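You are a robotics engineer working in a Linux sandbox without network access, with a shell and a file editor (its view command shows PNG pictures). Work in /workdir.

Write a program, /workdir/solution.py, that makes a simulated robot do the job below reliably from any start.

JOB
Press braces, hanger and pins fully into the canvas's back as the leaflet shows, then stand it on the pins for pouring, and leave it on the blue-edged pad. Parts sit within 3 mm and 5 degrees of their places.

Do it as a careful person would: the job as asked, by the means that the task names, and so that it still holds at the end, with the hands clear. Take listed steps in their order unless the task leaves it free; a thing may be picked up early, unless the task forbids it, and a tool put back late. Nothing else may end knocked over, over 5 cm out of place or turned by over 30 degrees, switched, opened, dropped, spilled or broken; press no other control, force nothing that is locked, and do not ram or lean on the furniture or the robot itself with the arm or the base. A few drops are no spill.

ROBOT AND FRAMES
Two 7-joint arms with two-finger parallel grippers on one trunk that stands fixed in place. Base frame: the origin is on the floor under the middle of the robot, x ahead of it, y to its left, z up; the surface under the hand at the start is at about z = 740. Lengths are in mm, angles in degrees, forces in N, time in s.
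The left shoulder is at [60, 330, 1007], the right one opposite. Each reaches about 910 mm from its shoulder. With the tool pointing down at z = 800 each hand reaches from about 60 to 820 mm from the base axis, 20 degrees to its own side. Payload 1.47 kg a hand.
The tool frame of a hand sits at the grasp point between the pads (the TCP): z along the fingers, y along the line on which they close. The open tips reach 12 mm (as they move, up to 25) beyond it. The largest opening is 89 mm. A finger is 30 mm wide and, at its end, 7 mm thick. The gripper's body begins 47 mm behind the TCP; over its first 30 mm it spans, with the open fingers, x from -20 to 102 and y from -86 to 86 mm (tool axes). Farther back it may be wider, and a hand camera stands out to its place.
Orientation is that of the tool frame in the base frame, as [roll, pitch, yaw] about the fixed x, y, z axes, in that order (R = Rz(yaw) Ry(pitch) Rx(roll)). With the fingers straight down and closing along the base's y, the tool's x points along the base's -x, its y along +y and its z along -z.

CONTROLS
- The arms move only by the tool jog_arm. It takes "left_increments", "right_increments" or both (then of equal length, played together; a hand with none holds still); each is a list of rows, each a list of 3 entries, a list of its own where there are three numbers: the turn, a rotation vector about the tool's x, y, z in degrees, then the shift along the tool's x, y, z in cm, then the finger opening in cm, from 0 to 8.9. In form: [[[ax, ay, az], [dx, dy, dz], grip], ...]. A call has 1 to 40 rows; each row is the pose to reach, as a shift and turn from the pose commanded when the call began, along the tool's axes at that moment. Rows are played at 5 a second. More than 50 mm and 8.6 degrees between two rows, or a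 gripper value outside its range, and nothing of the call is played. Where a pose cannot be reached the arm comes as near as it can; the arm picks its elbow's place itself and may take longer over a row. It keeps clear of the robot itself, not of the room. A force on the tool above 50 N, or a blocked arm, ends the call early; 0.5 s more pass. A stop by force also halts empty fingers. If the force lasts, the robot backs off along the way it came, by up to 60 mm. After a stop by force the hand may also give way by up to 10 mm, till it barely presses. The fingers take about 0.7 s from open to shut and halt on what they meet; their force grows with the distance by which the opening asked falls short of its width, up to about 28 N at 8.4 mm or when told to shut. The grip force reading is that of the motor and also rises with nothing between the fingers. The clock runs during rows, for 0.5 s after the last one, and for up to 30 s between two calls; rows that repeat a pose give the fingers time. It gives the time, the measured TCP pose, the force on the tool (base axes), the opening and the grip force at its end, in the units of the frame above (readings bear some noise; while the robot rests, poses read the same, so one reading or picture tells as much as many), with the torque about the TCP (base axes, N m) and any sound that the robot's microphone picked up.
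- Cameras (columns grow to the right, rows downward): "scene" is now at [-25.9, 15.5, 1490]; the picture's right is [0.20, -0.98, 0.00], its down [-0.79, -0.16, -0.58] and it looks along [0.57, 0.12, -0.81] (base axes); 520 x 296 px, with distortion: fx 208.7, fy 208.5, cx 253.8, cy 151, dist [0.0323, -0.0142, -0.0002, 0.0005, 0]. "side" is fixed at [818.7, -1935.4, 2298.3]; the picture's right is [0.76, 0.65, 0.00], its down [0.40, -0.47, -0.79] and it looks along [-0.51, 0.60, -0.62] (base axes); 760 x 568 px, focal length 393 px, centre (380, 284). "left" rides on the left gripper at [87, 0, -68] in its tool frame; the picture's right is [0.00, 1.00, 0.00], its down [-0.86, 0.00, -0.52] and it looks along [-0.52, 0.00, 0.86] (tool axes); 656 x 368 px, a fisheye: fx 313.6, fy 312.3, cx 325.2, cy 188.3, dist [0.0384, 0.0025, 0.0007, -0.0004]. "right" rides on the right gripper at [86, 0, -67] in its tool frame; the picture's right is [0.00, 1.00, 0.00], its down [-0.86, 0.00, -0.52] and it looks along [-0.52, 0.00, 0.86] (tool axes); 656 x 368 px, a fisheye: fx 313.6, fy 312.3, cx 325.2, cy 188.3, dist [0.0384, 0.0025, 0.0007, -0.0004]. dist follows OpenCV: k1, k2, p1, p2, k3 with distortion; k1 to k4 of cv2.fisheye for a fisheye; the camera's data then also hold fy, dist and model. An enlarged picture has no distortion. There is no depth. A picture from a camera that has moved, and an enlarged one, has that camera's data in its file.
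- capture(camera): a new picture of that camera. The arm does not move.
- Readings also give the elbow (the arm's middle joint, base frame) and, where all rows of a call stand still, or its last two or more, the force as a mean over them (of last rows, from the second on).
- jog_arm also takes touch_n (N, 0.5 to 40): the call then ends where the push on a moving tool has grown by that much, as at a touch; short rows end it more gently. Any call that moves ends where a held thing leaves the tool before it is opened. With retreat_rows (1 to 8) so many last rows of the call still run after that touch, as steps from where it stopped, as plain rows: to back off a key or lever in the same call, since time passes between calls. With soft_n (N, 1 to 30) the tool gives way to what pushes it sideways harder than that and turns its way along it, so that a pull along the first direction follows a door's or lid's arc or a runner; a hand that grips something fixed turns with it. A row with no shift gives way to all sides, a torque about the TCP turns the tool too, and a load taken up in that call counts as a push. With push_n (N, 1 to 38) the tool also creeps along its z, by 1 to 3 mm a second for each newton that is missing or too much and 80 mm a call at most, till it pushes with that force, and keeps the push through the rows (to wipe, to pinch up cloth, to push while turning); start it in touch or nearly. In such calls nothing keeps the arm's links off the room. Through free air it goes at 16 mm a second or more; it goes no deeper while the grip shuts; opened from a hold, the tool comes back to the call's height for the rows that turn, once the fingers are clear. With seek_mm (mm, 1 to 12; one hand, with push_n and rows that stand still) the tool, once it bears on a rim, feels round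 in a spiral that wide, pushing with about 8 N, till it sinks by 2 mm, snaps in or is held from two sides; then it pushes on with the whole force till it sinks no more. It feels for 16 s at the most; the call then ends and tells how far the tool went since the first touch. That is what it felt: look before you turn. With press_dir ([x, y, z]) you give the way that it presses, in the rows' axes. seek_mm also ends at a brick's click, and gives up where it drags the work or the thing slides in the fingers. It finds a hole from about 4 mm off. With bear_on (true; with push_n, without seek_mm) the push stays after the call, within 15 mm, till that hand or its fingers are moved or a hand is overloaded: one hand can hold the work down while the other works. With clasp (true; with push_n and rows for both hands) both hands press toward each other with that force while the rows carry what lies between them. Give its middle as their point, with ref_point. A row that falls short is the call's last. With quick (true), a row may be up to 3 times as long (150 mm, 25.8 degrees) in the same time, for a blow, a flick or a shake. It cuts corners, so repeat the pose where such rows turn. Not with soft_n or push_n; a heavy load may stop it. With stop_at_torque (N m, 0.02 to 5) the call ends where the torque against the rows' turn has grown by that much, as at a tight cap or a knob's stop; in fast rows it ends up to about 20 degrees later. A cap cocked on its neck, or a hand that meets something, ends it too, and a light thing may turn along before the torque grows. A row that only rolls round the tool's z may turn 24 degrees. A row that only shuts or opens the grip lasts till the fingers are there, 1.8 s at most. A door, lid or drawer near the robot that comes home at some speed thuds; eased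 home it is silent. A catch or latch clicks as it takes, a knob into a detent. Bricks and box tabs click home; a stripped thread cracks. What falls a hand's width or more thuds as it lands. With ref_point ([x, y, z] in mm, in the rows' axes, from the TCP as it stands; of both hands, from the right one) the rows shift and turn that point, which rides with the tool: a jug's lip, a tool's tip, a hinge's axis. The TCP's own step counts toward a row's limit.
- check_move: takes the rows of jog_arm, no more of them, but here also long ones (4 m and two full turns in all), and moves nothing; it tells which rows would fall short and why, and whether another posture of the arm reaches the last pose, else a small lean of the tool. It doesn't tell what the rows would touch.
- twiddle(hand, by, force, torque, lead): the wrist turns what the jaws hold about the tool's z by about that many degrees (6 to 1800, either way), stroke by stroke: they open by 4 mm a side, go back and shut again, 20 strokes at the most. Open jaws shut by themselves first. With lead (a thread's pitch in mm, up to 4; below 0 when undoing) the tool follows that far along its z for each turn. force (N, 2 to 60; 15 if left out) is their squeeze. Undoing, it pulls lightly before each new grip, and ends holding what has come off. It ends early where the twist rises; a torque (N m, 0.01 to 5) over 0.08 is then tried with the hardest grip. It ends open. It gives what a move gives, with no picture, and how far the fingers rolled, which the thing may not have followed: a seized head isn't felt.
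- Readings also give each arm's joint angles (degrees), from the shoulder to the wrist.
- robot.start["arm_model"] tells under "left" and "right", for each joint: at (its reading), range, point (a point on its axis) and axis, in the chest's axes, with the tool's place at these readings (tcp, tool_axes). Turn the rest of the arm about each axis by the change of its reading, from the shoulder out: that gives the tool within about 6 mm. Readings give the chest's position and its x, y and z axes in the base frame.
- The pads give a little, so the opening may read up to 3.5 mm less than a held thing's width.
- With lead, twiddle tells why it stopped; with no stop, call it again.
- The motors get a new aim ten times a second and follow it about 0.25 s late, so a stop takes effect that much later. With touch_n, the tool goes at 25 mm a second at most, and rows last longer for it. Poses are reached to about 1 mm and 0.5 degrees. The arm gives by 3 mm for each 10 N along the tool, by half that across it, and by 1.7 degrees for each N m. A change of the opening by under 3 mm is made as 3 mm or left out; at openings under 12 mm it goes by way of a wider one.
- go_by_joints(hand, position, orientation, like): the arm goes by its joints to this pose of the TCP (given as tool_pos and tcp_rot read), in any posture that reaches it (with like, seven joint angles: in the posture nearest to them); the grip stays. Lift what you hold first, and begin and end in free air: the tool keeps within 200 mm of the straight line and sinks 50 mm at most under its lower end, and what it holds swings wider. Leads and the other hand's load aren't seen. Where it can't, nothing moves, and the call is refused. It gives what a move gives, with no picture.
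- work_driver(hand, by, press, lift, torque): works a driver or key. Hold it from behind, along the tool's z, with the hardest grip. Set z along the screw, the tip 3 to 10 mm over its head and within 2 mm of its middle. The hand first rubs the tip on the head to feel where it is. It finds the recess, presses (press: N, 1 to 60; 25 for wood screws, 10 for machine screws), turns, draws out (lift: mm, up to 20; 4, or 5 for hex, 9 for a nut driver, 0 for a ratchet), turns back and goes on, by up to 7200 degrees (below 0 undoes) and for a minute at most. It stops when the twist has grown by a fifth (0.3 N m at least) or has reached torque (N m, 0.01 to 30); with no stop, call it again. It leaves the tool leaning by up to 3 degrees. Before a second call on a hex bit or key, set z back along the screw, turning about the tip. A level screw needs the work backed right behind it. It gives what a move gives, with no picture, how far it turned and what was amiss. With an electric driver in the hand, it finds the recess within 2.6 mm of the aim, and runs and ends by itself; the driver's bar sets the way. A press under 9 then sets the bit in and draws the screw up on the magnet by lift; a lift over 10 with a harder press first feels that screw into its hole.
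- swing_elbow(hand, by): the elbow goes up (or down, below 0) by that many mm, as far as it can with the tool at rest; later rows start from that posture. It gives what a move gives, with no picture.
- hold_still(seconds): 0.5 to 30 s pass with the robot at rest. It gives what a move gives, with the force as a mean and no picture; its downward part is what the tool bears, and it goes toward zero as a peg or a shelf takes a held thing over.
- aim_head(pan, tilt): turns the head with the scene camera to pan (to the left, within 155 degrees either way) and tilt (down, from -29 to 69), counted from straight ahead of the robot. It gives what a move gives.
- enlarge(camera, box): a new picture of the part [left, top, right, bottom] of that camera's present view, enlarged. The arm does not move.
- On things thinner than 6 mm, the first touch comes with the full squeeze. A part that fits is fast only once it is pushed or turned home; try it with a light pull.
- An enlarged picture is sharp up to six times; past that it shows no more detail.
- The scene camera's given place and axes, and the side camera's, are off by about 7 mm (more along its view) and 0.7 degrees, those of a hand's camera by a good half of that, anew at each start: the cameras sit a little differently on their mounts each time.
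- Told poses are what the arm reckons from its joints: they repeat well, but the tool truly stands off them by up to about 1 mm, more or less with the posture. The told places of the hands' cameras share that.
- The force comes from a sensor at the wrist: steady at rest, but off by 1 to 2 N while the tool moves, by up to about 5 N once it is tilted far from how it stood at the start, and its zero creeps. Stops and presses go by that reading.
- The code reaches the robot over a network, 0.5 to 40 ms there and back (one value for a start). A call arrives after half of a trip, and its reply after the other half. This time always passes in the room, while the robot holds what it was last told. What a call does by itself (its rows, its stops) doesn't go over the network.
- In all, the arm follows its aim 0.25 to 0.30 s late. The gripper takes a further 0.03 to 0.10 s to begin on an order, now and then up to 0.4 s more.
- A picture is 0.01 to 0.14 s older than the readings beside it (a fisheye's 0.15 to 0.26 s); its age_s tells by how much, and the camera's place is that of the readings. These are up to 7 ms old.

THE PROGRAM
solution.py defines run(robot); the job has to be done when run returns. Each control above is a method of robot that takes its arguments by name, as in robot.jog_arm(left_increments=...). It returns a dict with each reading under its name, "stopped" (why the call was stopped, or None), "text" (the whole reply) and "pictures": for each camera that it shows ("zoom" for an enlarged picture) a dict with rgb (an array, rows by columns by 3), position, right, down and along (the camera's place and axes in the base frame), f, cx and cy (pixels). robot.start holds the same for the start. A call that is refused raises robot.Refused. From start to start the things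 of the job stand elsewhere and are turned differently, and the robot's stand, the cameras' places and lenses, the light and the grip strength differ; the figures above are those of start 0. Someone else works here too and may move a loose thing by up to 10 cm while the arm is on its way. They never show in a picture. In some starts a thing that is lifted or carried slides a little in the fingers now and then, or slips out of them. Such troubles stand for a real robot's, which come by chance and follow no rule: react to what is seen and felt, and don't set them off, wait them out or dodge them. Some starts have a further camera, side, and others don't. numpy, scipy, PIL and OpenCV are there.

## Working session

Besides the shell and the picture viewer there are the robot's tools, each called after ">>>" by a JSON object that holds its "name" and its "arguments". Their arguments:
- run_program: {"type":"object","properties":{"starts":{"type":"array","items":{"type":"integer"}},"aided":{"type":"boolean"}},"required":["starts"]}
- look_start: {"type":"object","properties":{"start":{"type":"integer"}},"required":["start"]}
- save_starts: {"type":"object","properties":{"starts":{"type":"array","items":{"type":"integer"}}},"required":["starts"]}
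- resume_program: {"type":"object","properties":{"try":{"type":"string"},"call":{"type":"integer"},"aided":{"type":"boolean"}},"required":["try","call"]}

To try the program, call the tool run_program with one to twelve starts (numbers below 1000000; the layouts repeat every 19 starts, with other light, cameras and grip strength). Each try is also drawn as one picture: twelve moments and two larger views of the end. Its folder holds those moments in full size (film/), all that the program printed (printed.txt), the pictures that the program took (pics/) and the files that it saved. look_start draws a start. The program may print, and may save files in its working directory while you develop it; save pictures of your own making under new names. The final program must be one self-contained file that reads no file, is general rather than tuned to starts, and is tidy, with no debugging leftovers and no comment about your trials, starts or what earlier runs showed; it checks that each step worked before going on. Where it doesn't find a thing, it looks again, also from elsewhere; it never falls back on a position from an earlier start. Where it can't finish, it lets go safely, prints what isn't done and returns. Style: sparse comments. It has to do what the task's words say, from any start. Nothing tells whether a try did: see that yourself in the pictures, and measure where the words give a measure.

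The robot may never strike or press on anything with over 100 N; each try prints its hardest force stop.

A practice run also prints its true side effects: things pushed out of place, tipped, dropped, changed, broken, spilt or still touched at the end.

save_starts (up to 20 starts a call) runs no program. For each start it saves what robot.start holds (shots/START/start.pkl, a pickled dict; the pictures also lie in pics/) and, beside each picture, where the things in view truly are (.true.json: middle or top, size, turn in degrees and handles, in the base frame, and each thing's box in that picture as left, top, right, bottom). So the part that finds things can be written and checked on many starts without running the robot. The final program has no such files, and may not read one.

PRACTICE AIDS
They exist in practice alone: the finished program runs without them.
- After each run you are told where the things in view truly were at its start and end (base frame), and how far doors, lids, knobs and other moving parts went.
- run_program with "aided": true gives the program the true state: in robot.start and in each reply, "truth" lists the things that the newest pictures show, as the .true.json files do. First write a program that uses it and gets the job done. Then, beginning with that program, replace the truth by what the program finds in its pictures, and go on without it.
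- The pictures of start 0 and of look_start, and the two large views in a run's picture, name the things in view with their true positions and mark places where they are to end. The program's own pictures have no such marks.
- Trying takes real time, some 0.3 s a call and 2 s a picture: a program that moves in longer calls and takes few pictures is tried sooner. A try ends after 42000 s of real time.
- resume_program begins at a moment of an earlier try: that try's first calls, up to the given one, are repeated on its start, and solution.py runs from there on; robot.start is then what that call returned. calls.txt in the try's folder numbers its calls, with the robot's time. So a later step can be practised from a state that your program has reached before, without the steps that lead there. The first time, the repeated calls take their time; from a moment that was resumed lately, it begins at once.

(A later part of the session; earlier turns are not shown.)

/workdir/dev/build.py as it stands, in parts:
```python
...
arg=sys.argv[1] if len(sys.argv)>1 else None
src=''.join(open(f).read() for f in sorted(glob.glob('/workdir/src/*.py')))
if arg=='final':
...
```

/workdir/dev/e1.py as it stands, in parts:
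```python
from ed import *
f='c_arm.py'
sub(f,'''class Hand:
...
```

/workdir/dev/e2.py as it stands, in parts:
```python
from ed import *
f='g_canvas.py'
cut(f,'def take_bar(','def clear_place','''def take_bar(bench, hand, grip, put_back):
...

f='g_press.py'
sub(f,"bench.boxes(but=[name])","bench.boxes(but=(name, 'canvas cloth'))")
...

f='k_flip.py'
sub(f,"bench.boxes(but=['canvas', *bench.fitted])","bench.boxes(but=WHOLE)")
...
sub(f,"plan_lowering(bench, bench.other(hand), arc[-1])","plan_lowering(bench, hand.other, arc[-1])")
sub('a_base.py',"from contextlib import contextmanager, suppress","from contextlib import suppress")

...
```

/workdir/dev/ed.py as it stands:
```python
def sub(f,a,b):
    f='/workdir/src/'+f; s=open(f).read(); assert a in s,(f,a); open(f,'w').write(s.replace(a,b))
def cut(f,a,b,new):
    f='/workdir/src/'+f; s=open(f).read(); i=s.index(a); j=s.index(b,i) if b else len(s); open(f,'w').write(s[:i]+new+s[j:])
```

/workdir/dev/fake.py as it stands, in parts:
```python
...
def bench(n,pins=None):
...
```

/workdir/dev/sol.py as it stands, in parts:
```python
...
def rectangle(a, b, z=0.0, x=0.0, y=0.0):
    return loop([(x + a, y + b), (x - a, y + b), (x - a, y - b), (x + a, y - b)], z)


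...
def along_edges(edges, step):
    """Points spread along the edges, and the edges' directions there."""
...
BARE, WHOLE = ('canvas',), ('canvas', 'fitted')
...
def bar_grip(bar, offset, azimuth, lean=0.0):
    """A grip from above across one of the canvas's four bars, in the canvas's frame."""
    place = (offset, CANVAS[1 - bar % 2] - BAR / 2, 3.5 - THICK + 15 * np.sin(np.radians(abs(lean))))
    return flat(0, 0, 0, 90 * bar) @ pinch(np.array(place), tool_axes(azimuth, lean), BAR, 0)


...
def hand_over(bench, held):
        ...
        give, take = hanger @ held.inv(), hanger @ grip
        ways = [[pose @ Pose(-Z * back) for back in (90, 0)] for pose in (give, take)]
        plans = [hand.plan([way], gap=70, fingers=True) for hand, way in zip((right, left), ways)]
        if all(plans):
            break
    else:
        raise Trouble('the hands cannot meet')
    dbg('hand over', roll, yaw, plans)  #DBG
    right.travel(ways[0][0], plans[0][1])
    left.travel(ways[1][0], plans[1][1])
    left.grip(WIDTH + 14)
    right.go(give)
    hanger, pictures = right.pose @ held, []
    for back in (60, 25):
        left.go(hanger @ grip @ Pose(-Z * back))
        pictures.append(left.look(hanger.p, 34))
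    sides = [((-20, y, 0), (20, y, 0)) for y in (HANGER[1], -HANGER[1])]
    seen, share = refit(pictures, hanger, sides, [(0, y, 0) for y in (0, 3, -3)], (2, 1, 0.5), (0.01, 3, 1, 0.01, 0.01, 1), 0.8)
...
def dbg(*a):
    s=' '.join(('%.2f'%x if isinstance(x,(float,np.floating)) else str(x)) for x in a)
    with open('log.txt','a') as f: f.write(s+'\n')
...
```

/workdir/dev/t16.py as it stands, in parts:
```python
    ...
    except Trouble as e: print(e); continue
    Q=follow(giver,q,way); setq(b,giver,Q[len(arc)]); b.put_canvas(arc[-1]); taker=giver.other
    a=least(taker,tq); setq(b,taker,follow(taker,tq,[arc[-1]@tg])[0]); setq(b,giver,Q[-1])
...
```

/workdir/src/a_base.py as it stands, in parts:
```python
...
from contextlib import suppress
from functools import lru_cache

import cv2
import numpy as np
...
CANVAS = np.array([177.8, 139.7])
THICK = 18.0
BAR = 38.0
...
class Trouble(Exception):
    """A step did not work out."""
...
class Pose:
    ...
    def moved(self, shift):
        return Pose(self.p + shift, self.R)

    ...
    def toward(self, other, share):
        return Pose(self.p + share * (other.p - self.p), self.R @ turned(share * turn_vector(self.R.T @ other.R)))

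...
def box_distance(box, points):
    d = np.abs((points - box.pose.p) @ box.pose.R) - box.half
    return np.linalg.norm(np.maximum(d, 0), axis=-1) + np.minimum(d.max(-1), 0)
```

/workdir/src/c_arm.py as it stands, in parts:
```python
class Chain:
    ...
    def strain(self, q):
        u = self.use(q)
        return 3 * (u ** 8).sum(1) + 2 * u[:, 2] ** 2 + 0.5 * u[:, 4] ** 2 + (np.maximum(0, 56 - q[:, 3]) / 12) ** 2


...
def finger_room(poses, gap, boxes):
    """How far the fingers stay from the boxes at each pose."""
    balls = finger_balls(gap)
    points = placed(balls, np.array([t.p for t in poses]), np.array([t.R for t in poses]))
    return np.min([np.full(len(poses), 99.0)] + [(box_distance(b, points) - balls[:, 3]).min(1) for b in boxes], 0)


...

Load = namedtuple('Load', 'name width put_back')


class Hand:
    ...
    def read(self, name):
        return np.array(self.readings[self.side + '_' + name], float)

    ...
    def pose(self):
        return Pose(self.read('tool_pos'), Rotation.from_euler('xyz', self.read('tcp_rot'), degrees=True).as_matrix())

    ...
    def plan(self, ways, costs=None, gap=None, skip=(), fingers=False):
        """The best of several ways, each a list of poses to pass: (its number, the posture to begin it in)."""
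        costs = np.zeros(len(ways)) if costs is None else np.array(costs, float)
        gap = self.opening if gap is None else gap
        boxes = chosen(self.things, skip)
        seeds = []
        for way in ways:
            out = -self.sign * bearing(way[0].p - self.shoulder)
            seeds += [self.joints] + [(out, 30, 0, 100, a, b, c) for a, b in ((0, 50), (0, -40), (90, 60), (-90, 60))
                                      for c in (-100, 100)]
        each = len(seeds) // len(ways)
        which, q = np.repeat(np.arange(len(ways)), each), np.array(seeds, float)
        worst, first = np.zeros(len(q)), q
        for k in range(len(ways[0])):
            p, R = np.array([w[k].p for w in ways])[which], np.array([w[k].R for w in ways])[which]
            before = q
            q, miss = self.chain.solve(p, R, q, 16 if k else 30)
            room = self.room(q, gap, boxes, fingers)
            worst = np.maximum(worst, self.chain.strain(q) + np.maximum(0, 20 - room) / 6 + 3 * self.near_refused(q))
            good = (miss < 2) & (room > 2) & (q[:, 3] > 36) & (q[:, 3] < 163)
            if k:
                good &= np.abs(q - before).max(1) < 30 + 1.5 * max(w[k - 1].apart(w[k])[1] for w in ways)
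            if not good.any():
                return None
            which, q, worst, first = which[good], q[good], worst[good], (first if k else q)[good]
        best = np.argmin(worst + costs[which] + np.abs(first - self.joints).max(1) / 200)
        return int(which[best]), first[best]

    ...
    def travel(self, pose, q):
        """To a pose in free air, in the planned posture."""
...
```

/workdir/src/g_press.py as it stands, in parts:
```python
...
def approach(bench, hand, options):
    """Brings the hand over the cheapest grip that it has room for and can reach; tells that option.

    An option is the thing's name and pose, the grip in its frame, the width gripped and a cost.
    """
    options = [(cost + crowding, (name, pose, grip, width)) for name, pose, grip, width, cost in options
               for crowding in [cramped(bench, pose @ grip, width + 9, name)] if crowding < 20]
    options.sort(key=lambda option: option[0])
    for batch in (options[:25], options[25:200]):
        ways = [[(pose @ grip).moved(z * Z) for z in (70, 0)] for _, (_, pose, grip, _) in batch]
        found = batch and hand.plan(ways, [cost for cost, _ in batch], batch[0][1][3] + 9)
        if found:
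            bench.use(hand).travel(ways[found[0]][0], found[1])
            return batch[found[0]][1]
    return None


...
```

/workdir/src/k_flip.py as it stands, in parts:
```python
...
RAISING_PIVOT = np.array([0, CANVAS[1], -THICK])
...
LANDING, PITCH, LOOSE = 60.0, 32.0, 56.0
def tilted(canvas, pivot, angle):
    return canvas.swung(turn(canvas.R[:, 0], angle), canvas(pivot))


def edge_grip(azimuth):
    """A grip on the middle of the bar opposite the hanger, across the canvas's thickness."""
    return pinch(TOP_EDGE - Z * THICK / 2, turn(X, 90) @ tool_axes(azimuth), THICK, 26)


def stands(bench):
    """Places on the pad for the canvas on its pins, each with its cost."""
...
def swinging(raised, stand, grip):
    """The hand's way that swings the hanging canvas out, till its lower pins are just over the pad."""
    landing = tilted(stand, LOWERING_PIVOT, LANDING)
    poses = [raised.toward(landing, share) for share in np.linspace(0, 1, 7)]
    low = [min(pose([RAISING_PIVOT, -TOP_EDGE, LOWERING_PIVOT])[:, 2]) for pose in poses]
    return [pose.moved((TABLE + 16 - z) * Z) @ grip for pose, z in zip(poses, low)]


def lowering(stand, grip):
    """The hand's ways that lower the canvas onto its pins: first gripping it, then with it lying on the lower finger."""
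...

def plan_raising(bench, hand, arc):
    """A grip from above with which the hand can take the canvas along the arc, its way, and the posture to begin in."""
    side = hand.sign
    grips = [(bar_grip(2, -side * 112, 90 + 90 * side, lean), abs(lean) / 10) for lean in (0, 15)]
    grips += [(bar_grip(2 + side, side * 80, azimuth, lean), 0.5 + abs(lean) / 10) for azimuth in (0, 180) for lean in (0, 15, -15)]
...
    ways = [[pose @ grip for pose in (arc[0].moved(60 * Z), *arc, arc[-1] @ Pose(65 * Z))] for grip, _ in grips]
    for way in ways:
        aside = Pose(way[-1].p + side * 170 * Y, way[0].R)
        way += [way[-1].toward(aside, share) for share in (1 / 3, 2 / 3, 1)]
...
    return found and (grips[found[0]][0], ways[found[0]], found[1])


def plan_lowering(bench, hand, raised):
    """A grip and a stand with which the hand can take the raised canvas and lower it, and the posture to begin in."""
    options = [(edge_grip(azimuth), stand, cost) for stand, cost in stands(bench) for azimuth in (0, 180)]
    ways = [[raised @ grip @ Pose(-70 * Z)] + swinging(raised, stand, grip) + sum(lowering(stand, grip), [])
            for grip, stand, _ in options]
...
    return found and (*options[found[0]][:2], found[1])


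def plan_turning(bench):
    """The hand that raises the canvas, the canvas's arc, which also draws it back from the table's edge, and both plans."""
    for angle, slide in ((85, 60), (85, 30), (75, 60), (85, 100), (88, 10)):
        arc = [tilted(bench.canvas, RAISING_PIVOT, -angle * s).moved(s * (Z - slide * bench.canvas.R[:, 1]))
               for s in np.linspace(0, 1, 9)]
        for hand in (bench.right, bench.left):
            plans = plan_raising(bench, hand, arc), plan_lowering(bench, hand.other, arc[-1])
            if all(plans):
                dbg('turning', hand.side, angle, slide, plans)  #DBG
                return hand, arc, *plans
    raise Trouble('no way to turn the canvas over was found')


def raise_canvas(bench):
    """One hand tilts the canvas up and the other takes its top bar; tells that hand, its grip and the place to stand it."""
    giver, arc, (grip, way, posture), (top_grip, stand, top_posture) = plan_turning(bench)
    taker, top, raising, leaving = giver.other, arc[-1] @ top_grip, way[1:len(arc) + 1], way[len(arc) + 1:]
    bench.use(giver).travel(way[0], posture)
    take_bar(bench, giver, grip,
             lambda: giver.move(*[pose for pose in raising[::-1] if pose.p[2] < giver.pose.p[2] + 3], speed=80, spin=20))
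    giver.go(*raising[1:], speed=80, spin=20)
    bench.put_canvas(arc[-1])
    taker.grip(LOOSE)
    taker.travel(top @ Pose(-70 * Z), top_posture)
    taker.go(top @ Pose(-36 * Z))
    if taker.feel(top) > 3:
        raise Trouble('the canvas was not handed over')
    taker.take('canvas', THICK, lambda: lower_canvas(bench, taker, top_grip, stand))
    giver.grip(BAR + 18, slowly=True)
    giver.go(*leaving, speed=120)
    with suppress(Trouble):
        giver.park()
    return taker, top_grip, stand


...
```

```bash
cd /workdir/dev && python3 - <<'E'
from ed import *
f='c_arm.py'
sub(f,"(q[:, 3] < 163)","(q[:, 3] < 170)")
sub(f,'''        return 3 * (u ** 8).sum(1) + 2 * u[:, 2] ** 2 + 0.5 * u[:, 4] ** 2 + (np.maximum(0, 56 - q[:, 3]) / 12) ** 2''',
'''        elbow = np.maximum(0, np.abs(q[:, 3] - 104) - 48) / 12
        return 3 * (u ** 8).sum(1) + 2 * u[:, 2] ** 2 + 0.5 * u[:, 4] ** 2 + elbow ** 2''')
sub(f,"Load = namedtuple('Load', 'name width put_back')\n","Load = namedtuple('Load', 'name width put_back')\nPlan = namedtuple('Plan', 'number posture cost')\n")
sub(f,'''each a list of poses to pass: (its number, the posture to begin it in)."""''','''each a list of poses to pass, with the posture to begin it in; None if there is none."""''')
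sub(f,'''        best = np.argmin(worst + costs[which] + np.abs(first - self.joints).max(1) / 200)
        return int(which[best]), first[best]''','''        total = worst + costs[which] + np.abs(first - self.joints).max(1) / 200
        return Plan(int(which[total.argmin()]), first[total.argmin()], total.min())''')
f='k_flip.py'
cut(f,'def plan_raising','def raise_canvas','''def plan_raising(bench, hand, arc):
    """A grip from above with which the hand can take the canvas along the arc and then leave, its way and the plan."""
    side = hand.sign
    grips = [(bar_grip(2, -side * 112, 90 + 90 * side, lean), abs(lean) / 10) for lean in (0, 15)]
    grips += [(bar_grip(2 + side, side * 80, azimuth, lean), 0.5 + abs(lean) / 10) for azimuth in (0, 180) for lean in (0, 15, -15)]
    grips = [g for g in grips if finger_room([arc[0] @ g[0]], BAR + 18, bench.boxes(but=BARE))[0] > 2]
    ways = [[pose @ grip for pose in (arc[0].moved(60 * Z), *arc, arc[-1] @ Pose(55 * Z))] for grip, _ in grips]
    for way in ways:
        aside = Pose(way[-1].p + side * 170 * Y, way[0].R)
        way += [way[-1].toward(aside, share) for share in (1 / 3, 2 / 3, 1)]
    found = ways and hand.plan(ways, [cost for _, cost in grips], BAR + 18, skip=WHOLE)
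    return found and (grips[found.number][0], ways[found.number], found)


def plan_lowering(bench, hand, raised):
    """A grip and a stand with which the hand can take the raised canvas and lower it, and the plan."""
    options = [(edge_grip(azimuth), stand, cost) for stand, cost in stands(bench) for azimuth in (0, 180)]
    ways = [[raised @ grip @ Pose(-70 * Z)] + swinging(raised, stand, grip) + sum(lowering(stand, grip), [])
            for grip, stand, _ in options]
    found = ways and hand.plan(ways, [cost for _, _, cost in options], LOOSE, skip=WHOLE)
    return found and (*options[found.number][:2], found)


def plan_turning(bench):
    """The hand that raises the canvas, the canvas's arc, which also draws it back and aside, and both hands' plans."""
    rim, boxes, found = along_edges(rectangle(*CANVAS, -THICK), 20)[0], bench.boxes(but=WHOLE), []
    for angle, back, aside in product((85, 76), (60, 100, 25), (0, 60)):
        for hand in (bench.right, bench.left):
            slide = Z - back * bench.canvas.R[:, 1] - hand.sign * aside * Y
            arc = [tilted(bench.canvas, RAISING_PIVOT, -angle * s).moved(s * slide) for s in np.linspace(0, 1, 9)]
            if min(box_distance(box, pose(rim)).min() for box in boxes for pose in arc[1:]) < 8:
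                continue
            raising = plan_raising(bench, hand, arc)
            taking = raising and plan_lowering(bench, hand.other, arc[-1])
            if taking:
                found.append((raising[2].cost + taking[2].cost + aside / 200, hand, arc, raising, taking))
                dbg('turning', hand.side, angle, back, aside, raising[2].cost, taking[2].cost)  #DBG
    if not found:
        raise Trouble('no way to turn the canvas over was found')
    return min(found, key=lambda option: option[0])[1:]


''')
sub(f,"giver, arc, (grip, way, posture), (top_grip, stand, top_posture) = plan_turning(bench)","giver, arc, (grip, way, plan), (top_grip, stand, top_plan) = plan_turning(bench)")
sub(f,"travel(way[0], posture)","travel(way[0], plan.posture)")
sub(f,"Pose(-70 * Z), top_posture)","Pose(-70 * Z), top_plan.posture)")
sub('a_base.py',"from functools import lru_cache\n","from functools import lru_cache\nfrom itertools import product\n")
import re,glob
for g in glob.glob('/workdir/src/*.py'):
    s=open(g).read(); s2=s.replace('found[0]','found.number').replace('found[1]','found.posture') if g[-10:] in('c/c_arm.py','_canvas.py','g_press.py') else s
    s2=s2.replace('plans[0][1]','plans[0].posture').replace('plans[1][1]','plans[1].posture')
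    open(g,'w').write(s2)
E
python3 build.py; sed -i 's/^sol.dbg=.*/L=[]; sol.dbg=lambda *a: L.append(a) if a[0]=="turning" else None/; s/    Q=follow(giver,q,way)/    print(len(L),[round(x,1) if isinstance(x,float) else x for x in min(L,key=lambda a:a[5]+a[6]+a[4]\/200)[1:]],end=" "); L.clear(); q=q.posture; tq=tq.posture\n    Q=follow(giver,q,way)/' t16.py; (python3 t16.py $(seq 0 9) > /tmp/a & python3 t16.py $(seq 10 18) > /tmp/b; wait; cat /tmp/a /tmp/b | sed 's/np.float64//g')
```

```text
0 [555. 170.] [486. 150.] 16 ['right', 76, 25, 0, (1.7), (3.5)] [-159.  -80.    9.] J4 156.0 vs taker 74.0 taker route (2, 0) park (0, 0) 12
1 [505. 120.] [436. 140.] 17 ['right', 76, 100, 0, (1.7), (3.3)] [-159.  -80.    9.] J4 156.0 vs taker 74.0 taker route (2, 0) park (0, 0) 12
2 [505.  20.] [506.  20.] 18 ['right', 76, 100, 60, (2.0), (1.6)] [-159.  -80.    9.] J4 156.0 vs taker 74.0 taker route (0, 0) park (0, 0) 13
3 [655. -30.] [586. -30.] 13 ['left', 76, 25, 60, (2.0), (1.7)] [159. -80.   9.] J4 154.0 vs taker 74.0 taker route (0, 0) park (0, 0) 12
4 [655. 120.] [586. 120.] 11 ['right', 76, 25, 0, (1.9), (2.0)] [-159.  -80.    9.] J4 150.0 vs taker 74.0 taker route (0, 0) park (0, 0) 9
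5 [655. 170.] [586. 130.] 10 ['right', 76, 25, 0, (1.9), (2.1)] [-159.  -80.    9.] J4 149.0 vs taker 74.0 taker route (0, 0) park (0, 0) 9
6 [705.  70.] [636.  50.] 4 ['right', 85, 25, 60, (2.5), (1.7)] [-159.  -80.    9.] J4 151.0 vs taker 74.0 taker route (0, 0) park (0, 0) 6
7 [655. -30.] [586. -30.] 8 ['left', 76, 25, 0, (2.8), (1.9)] [159. -80.   9.] J4 161.0 vs taker 74.0 taker route (0, 0) park (0, 0) 7
8 [605. 170.] [536. 130.] 12 ['right', 76, 25, 0, (1.8), (2.0)] [-159.  -80.    9.] J4 155.0 vs taker 74.0 taker route (0, 0) park (0, 0) 9
9 [505.  20.] [506.  20.] 18 ['right', 76, 100, 60, (2.0), (1.6)] [-159.  -80.    9.] J4 156.0 vs taker 74.0 taker route (0, 0) park (0, 0) 13
10 [705. -30.] [636. -40.] 3 ['left', 85, 25, 60, (2.5), (1.6)] [159. -80.   9.] J4 152.0 vs taker 74.0 taker route (0, 0) park (0, 0) 6
11 [505. 120.] [456. 120.] 19 ['right', 76, 100, 0, (1.8), (2.0)] [-159.  -80.    9.] J4 157.0 vs taker 74.0 taker route (0, 0) park (0, 0) 14
12 [605.  20.] [536.  20.] 15 ['right', 76, 60, 60, (2.0), (1.6)] [-159.  -80.    9.] J4 157.0 vs taker 74.0 taker route (0, 0) park (0, 0) 12
13 [605. 120.] [536. 110.] 12 ['right', 76, 25, 0, (1.9), (2.4)] [-159.  -80.    9.] J4 158.0 vs taker 74.0 taker route (0, 0) park (0, 0) 9
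14 [505. 120.] [456. 120.] 19 ['right', 76, 100, 0, (1.8), (2.0)] [-159.  -80.    9.] J4 157.0 vs taker 74.0 taker route (0, 0) park (0, 0) 15
15 [555. -30.] [516. -20.] 10 ['right', 76, 100, 60, (2.4), (1.9)] [-159.  -80.    9.] J4 159.0 vs taker 74.0 taker route (0, 0) park (0, 0) 9
16 [555.  20.] [516.  20.] 16 ['right', 76, 100, 60, (2.0), (1.6)] [-159.  -80.    9.] J4 154.0 vs taker 74.0 taker route (0, 0) park (0, 0) 13
17 [605. 120.] [536.  80.] 12 ['right', 76, 25, 60, (1.7), (1.8)] [-159.  -80.    9.] J4 153.0 vs taker 74.0 taker route (0, 0) park (0, 0) 10
18 [505.  20.] [506.  20.] 19 ['right', 76, 100, 60, (2.0), (1.6)] [-159.  -80.    9.] J4 156.0 vs taker 74.0 taker route (0, 0) park (0, 0) 14
```

```bash
cd /workdir && wc -l dev/src/*.py && ls runs | tail -5
```

```text
(no output)
```

```bash
cd /workdir && cat dev/src/a_base.py dev/src/b_picture.py dev/src/c_arm.py
```

```text
cat: dev/src/a_base.py: No such file or directory
cat: dev/src/b_picture.py: No such file or directory
cat: dev/src/c_arm.py: No such file or directory
```

```bash
cd /workdir && ls && ls dev src runs 2>/dev/null | head -150 && cat dev/build.py
```

```text
dev
pics
runs
shots
solution.py
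src
start0
dev:
a.png
build.py
cal4.npy
core0.py
e1.py
e2.py
ed.py
exp_a.py
exp_acc.py
exp_b2.py
exp_brace.py
exp_cal.py
exp_h.py
exp_ins.py
exp_lift.py
exp_p.py
exp_pin.py
exp_scan.py
exp_survey.py
exp_tmp.py
fake.py
geo.py
geo2.py
kin.py
l.sh
left_a.png
left_b.png
lib0.py
m.py
mont.py
off.py
right_a.png
right_b.png
scene_a.png
scene_b.png
sol.py
src_ctx4
survey.py
t1.py
t10.py
t11.py
t12.py
t13.py
t14.py
t15.py
t16.py
t17.py
t2.py
t20.py
t21.py
t22.py
t3.py
t4.py
t5.py
t6.py
t7.py
t8.py
t9.py
trace.py
x.sh

runs:
002_start0
003_start1
004_start1
005_start1
006_start10
007_start12
007_start13
007_start14
007_start16
007_start18
007_start3
007_start5
007_start8
008_start1
009_start10
009_start5
010_start0
010_start11
010_start12
010_start13
010_start14
010_start16
010_start17
010_start24
010_start4
010_start6
010_start7
010_start8
011_start10
012_start10
013_start10
014_start10
015_start10
016_start10
017_start10
018_start10
019_start10
020_start10
021_start10
022_start10
023_start10
024_start10
025_start10
026_start10
027_start0
027_start1
027_start2
027_start3
028_start2
029_start2
030_start0
031_start12
031_start16
031_start2

src:
a_base.py
b_picture.py
c_arm.py
d_outline.py
e_sight.py
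e_sight_pin.py
f_bench.py
g_canvas.py
g_press.py
h_brace.py
i_hanger.py
j_pins.py
k_flip.py
l_run.py
"""build.py [experiment file] -> solution.py ; 'final' strips #DBG lines"""
import sys, glob, re
arg=sys.argv[1] if len(sys.argv)>1 else None
src=''.join(open(f).read() for f in sorted(glob.glob('/workdir/src/*.py')))
if arg=='final':
    src=''.join(l for l in src.splitlines(True) if not l.rstrip().endswith('#DBG'))
    src=re.sub(r'\n{4,}','\n\n\n',src).rstrip()+'\n'
else:
    src+=open('/workdir/dev/trace.py').read()
    if arg: src+=open(arg).read()
    src+='\n_run=run\ndef run(robot):\n    _run(Traced(robot))\n'
open('/workdir/solution.py','w').write(src); open('/workdir/dev/sol.py','w').write(src)
compile(src,'solution.py','exec')
```

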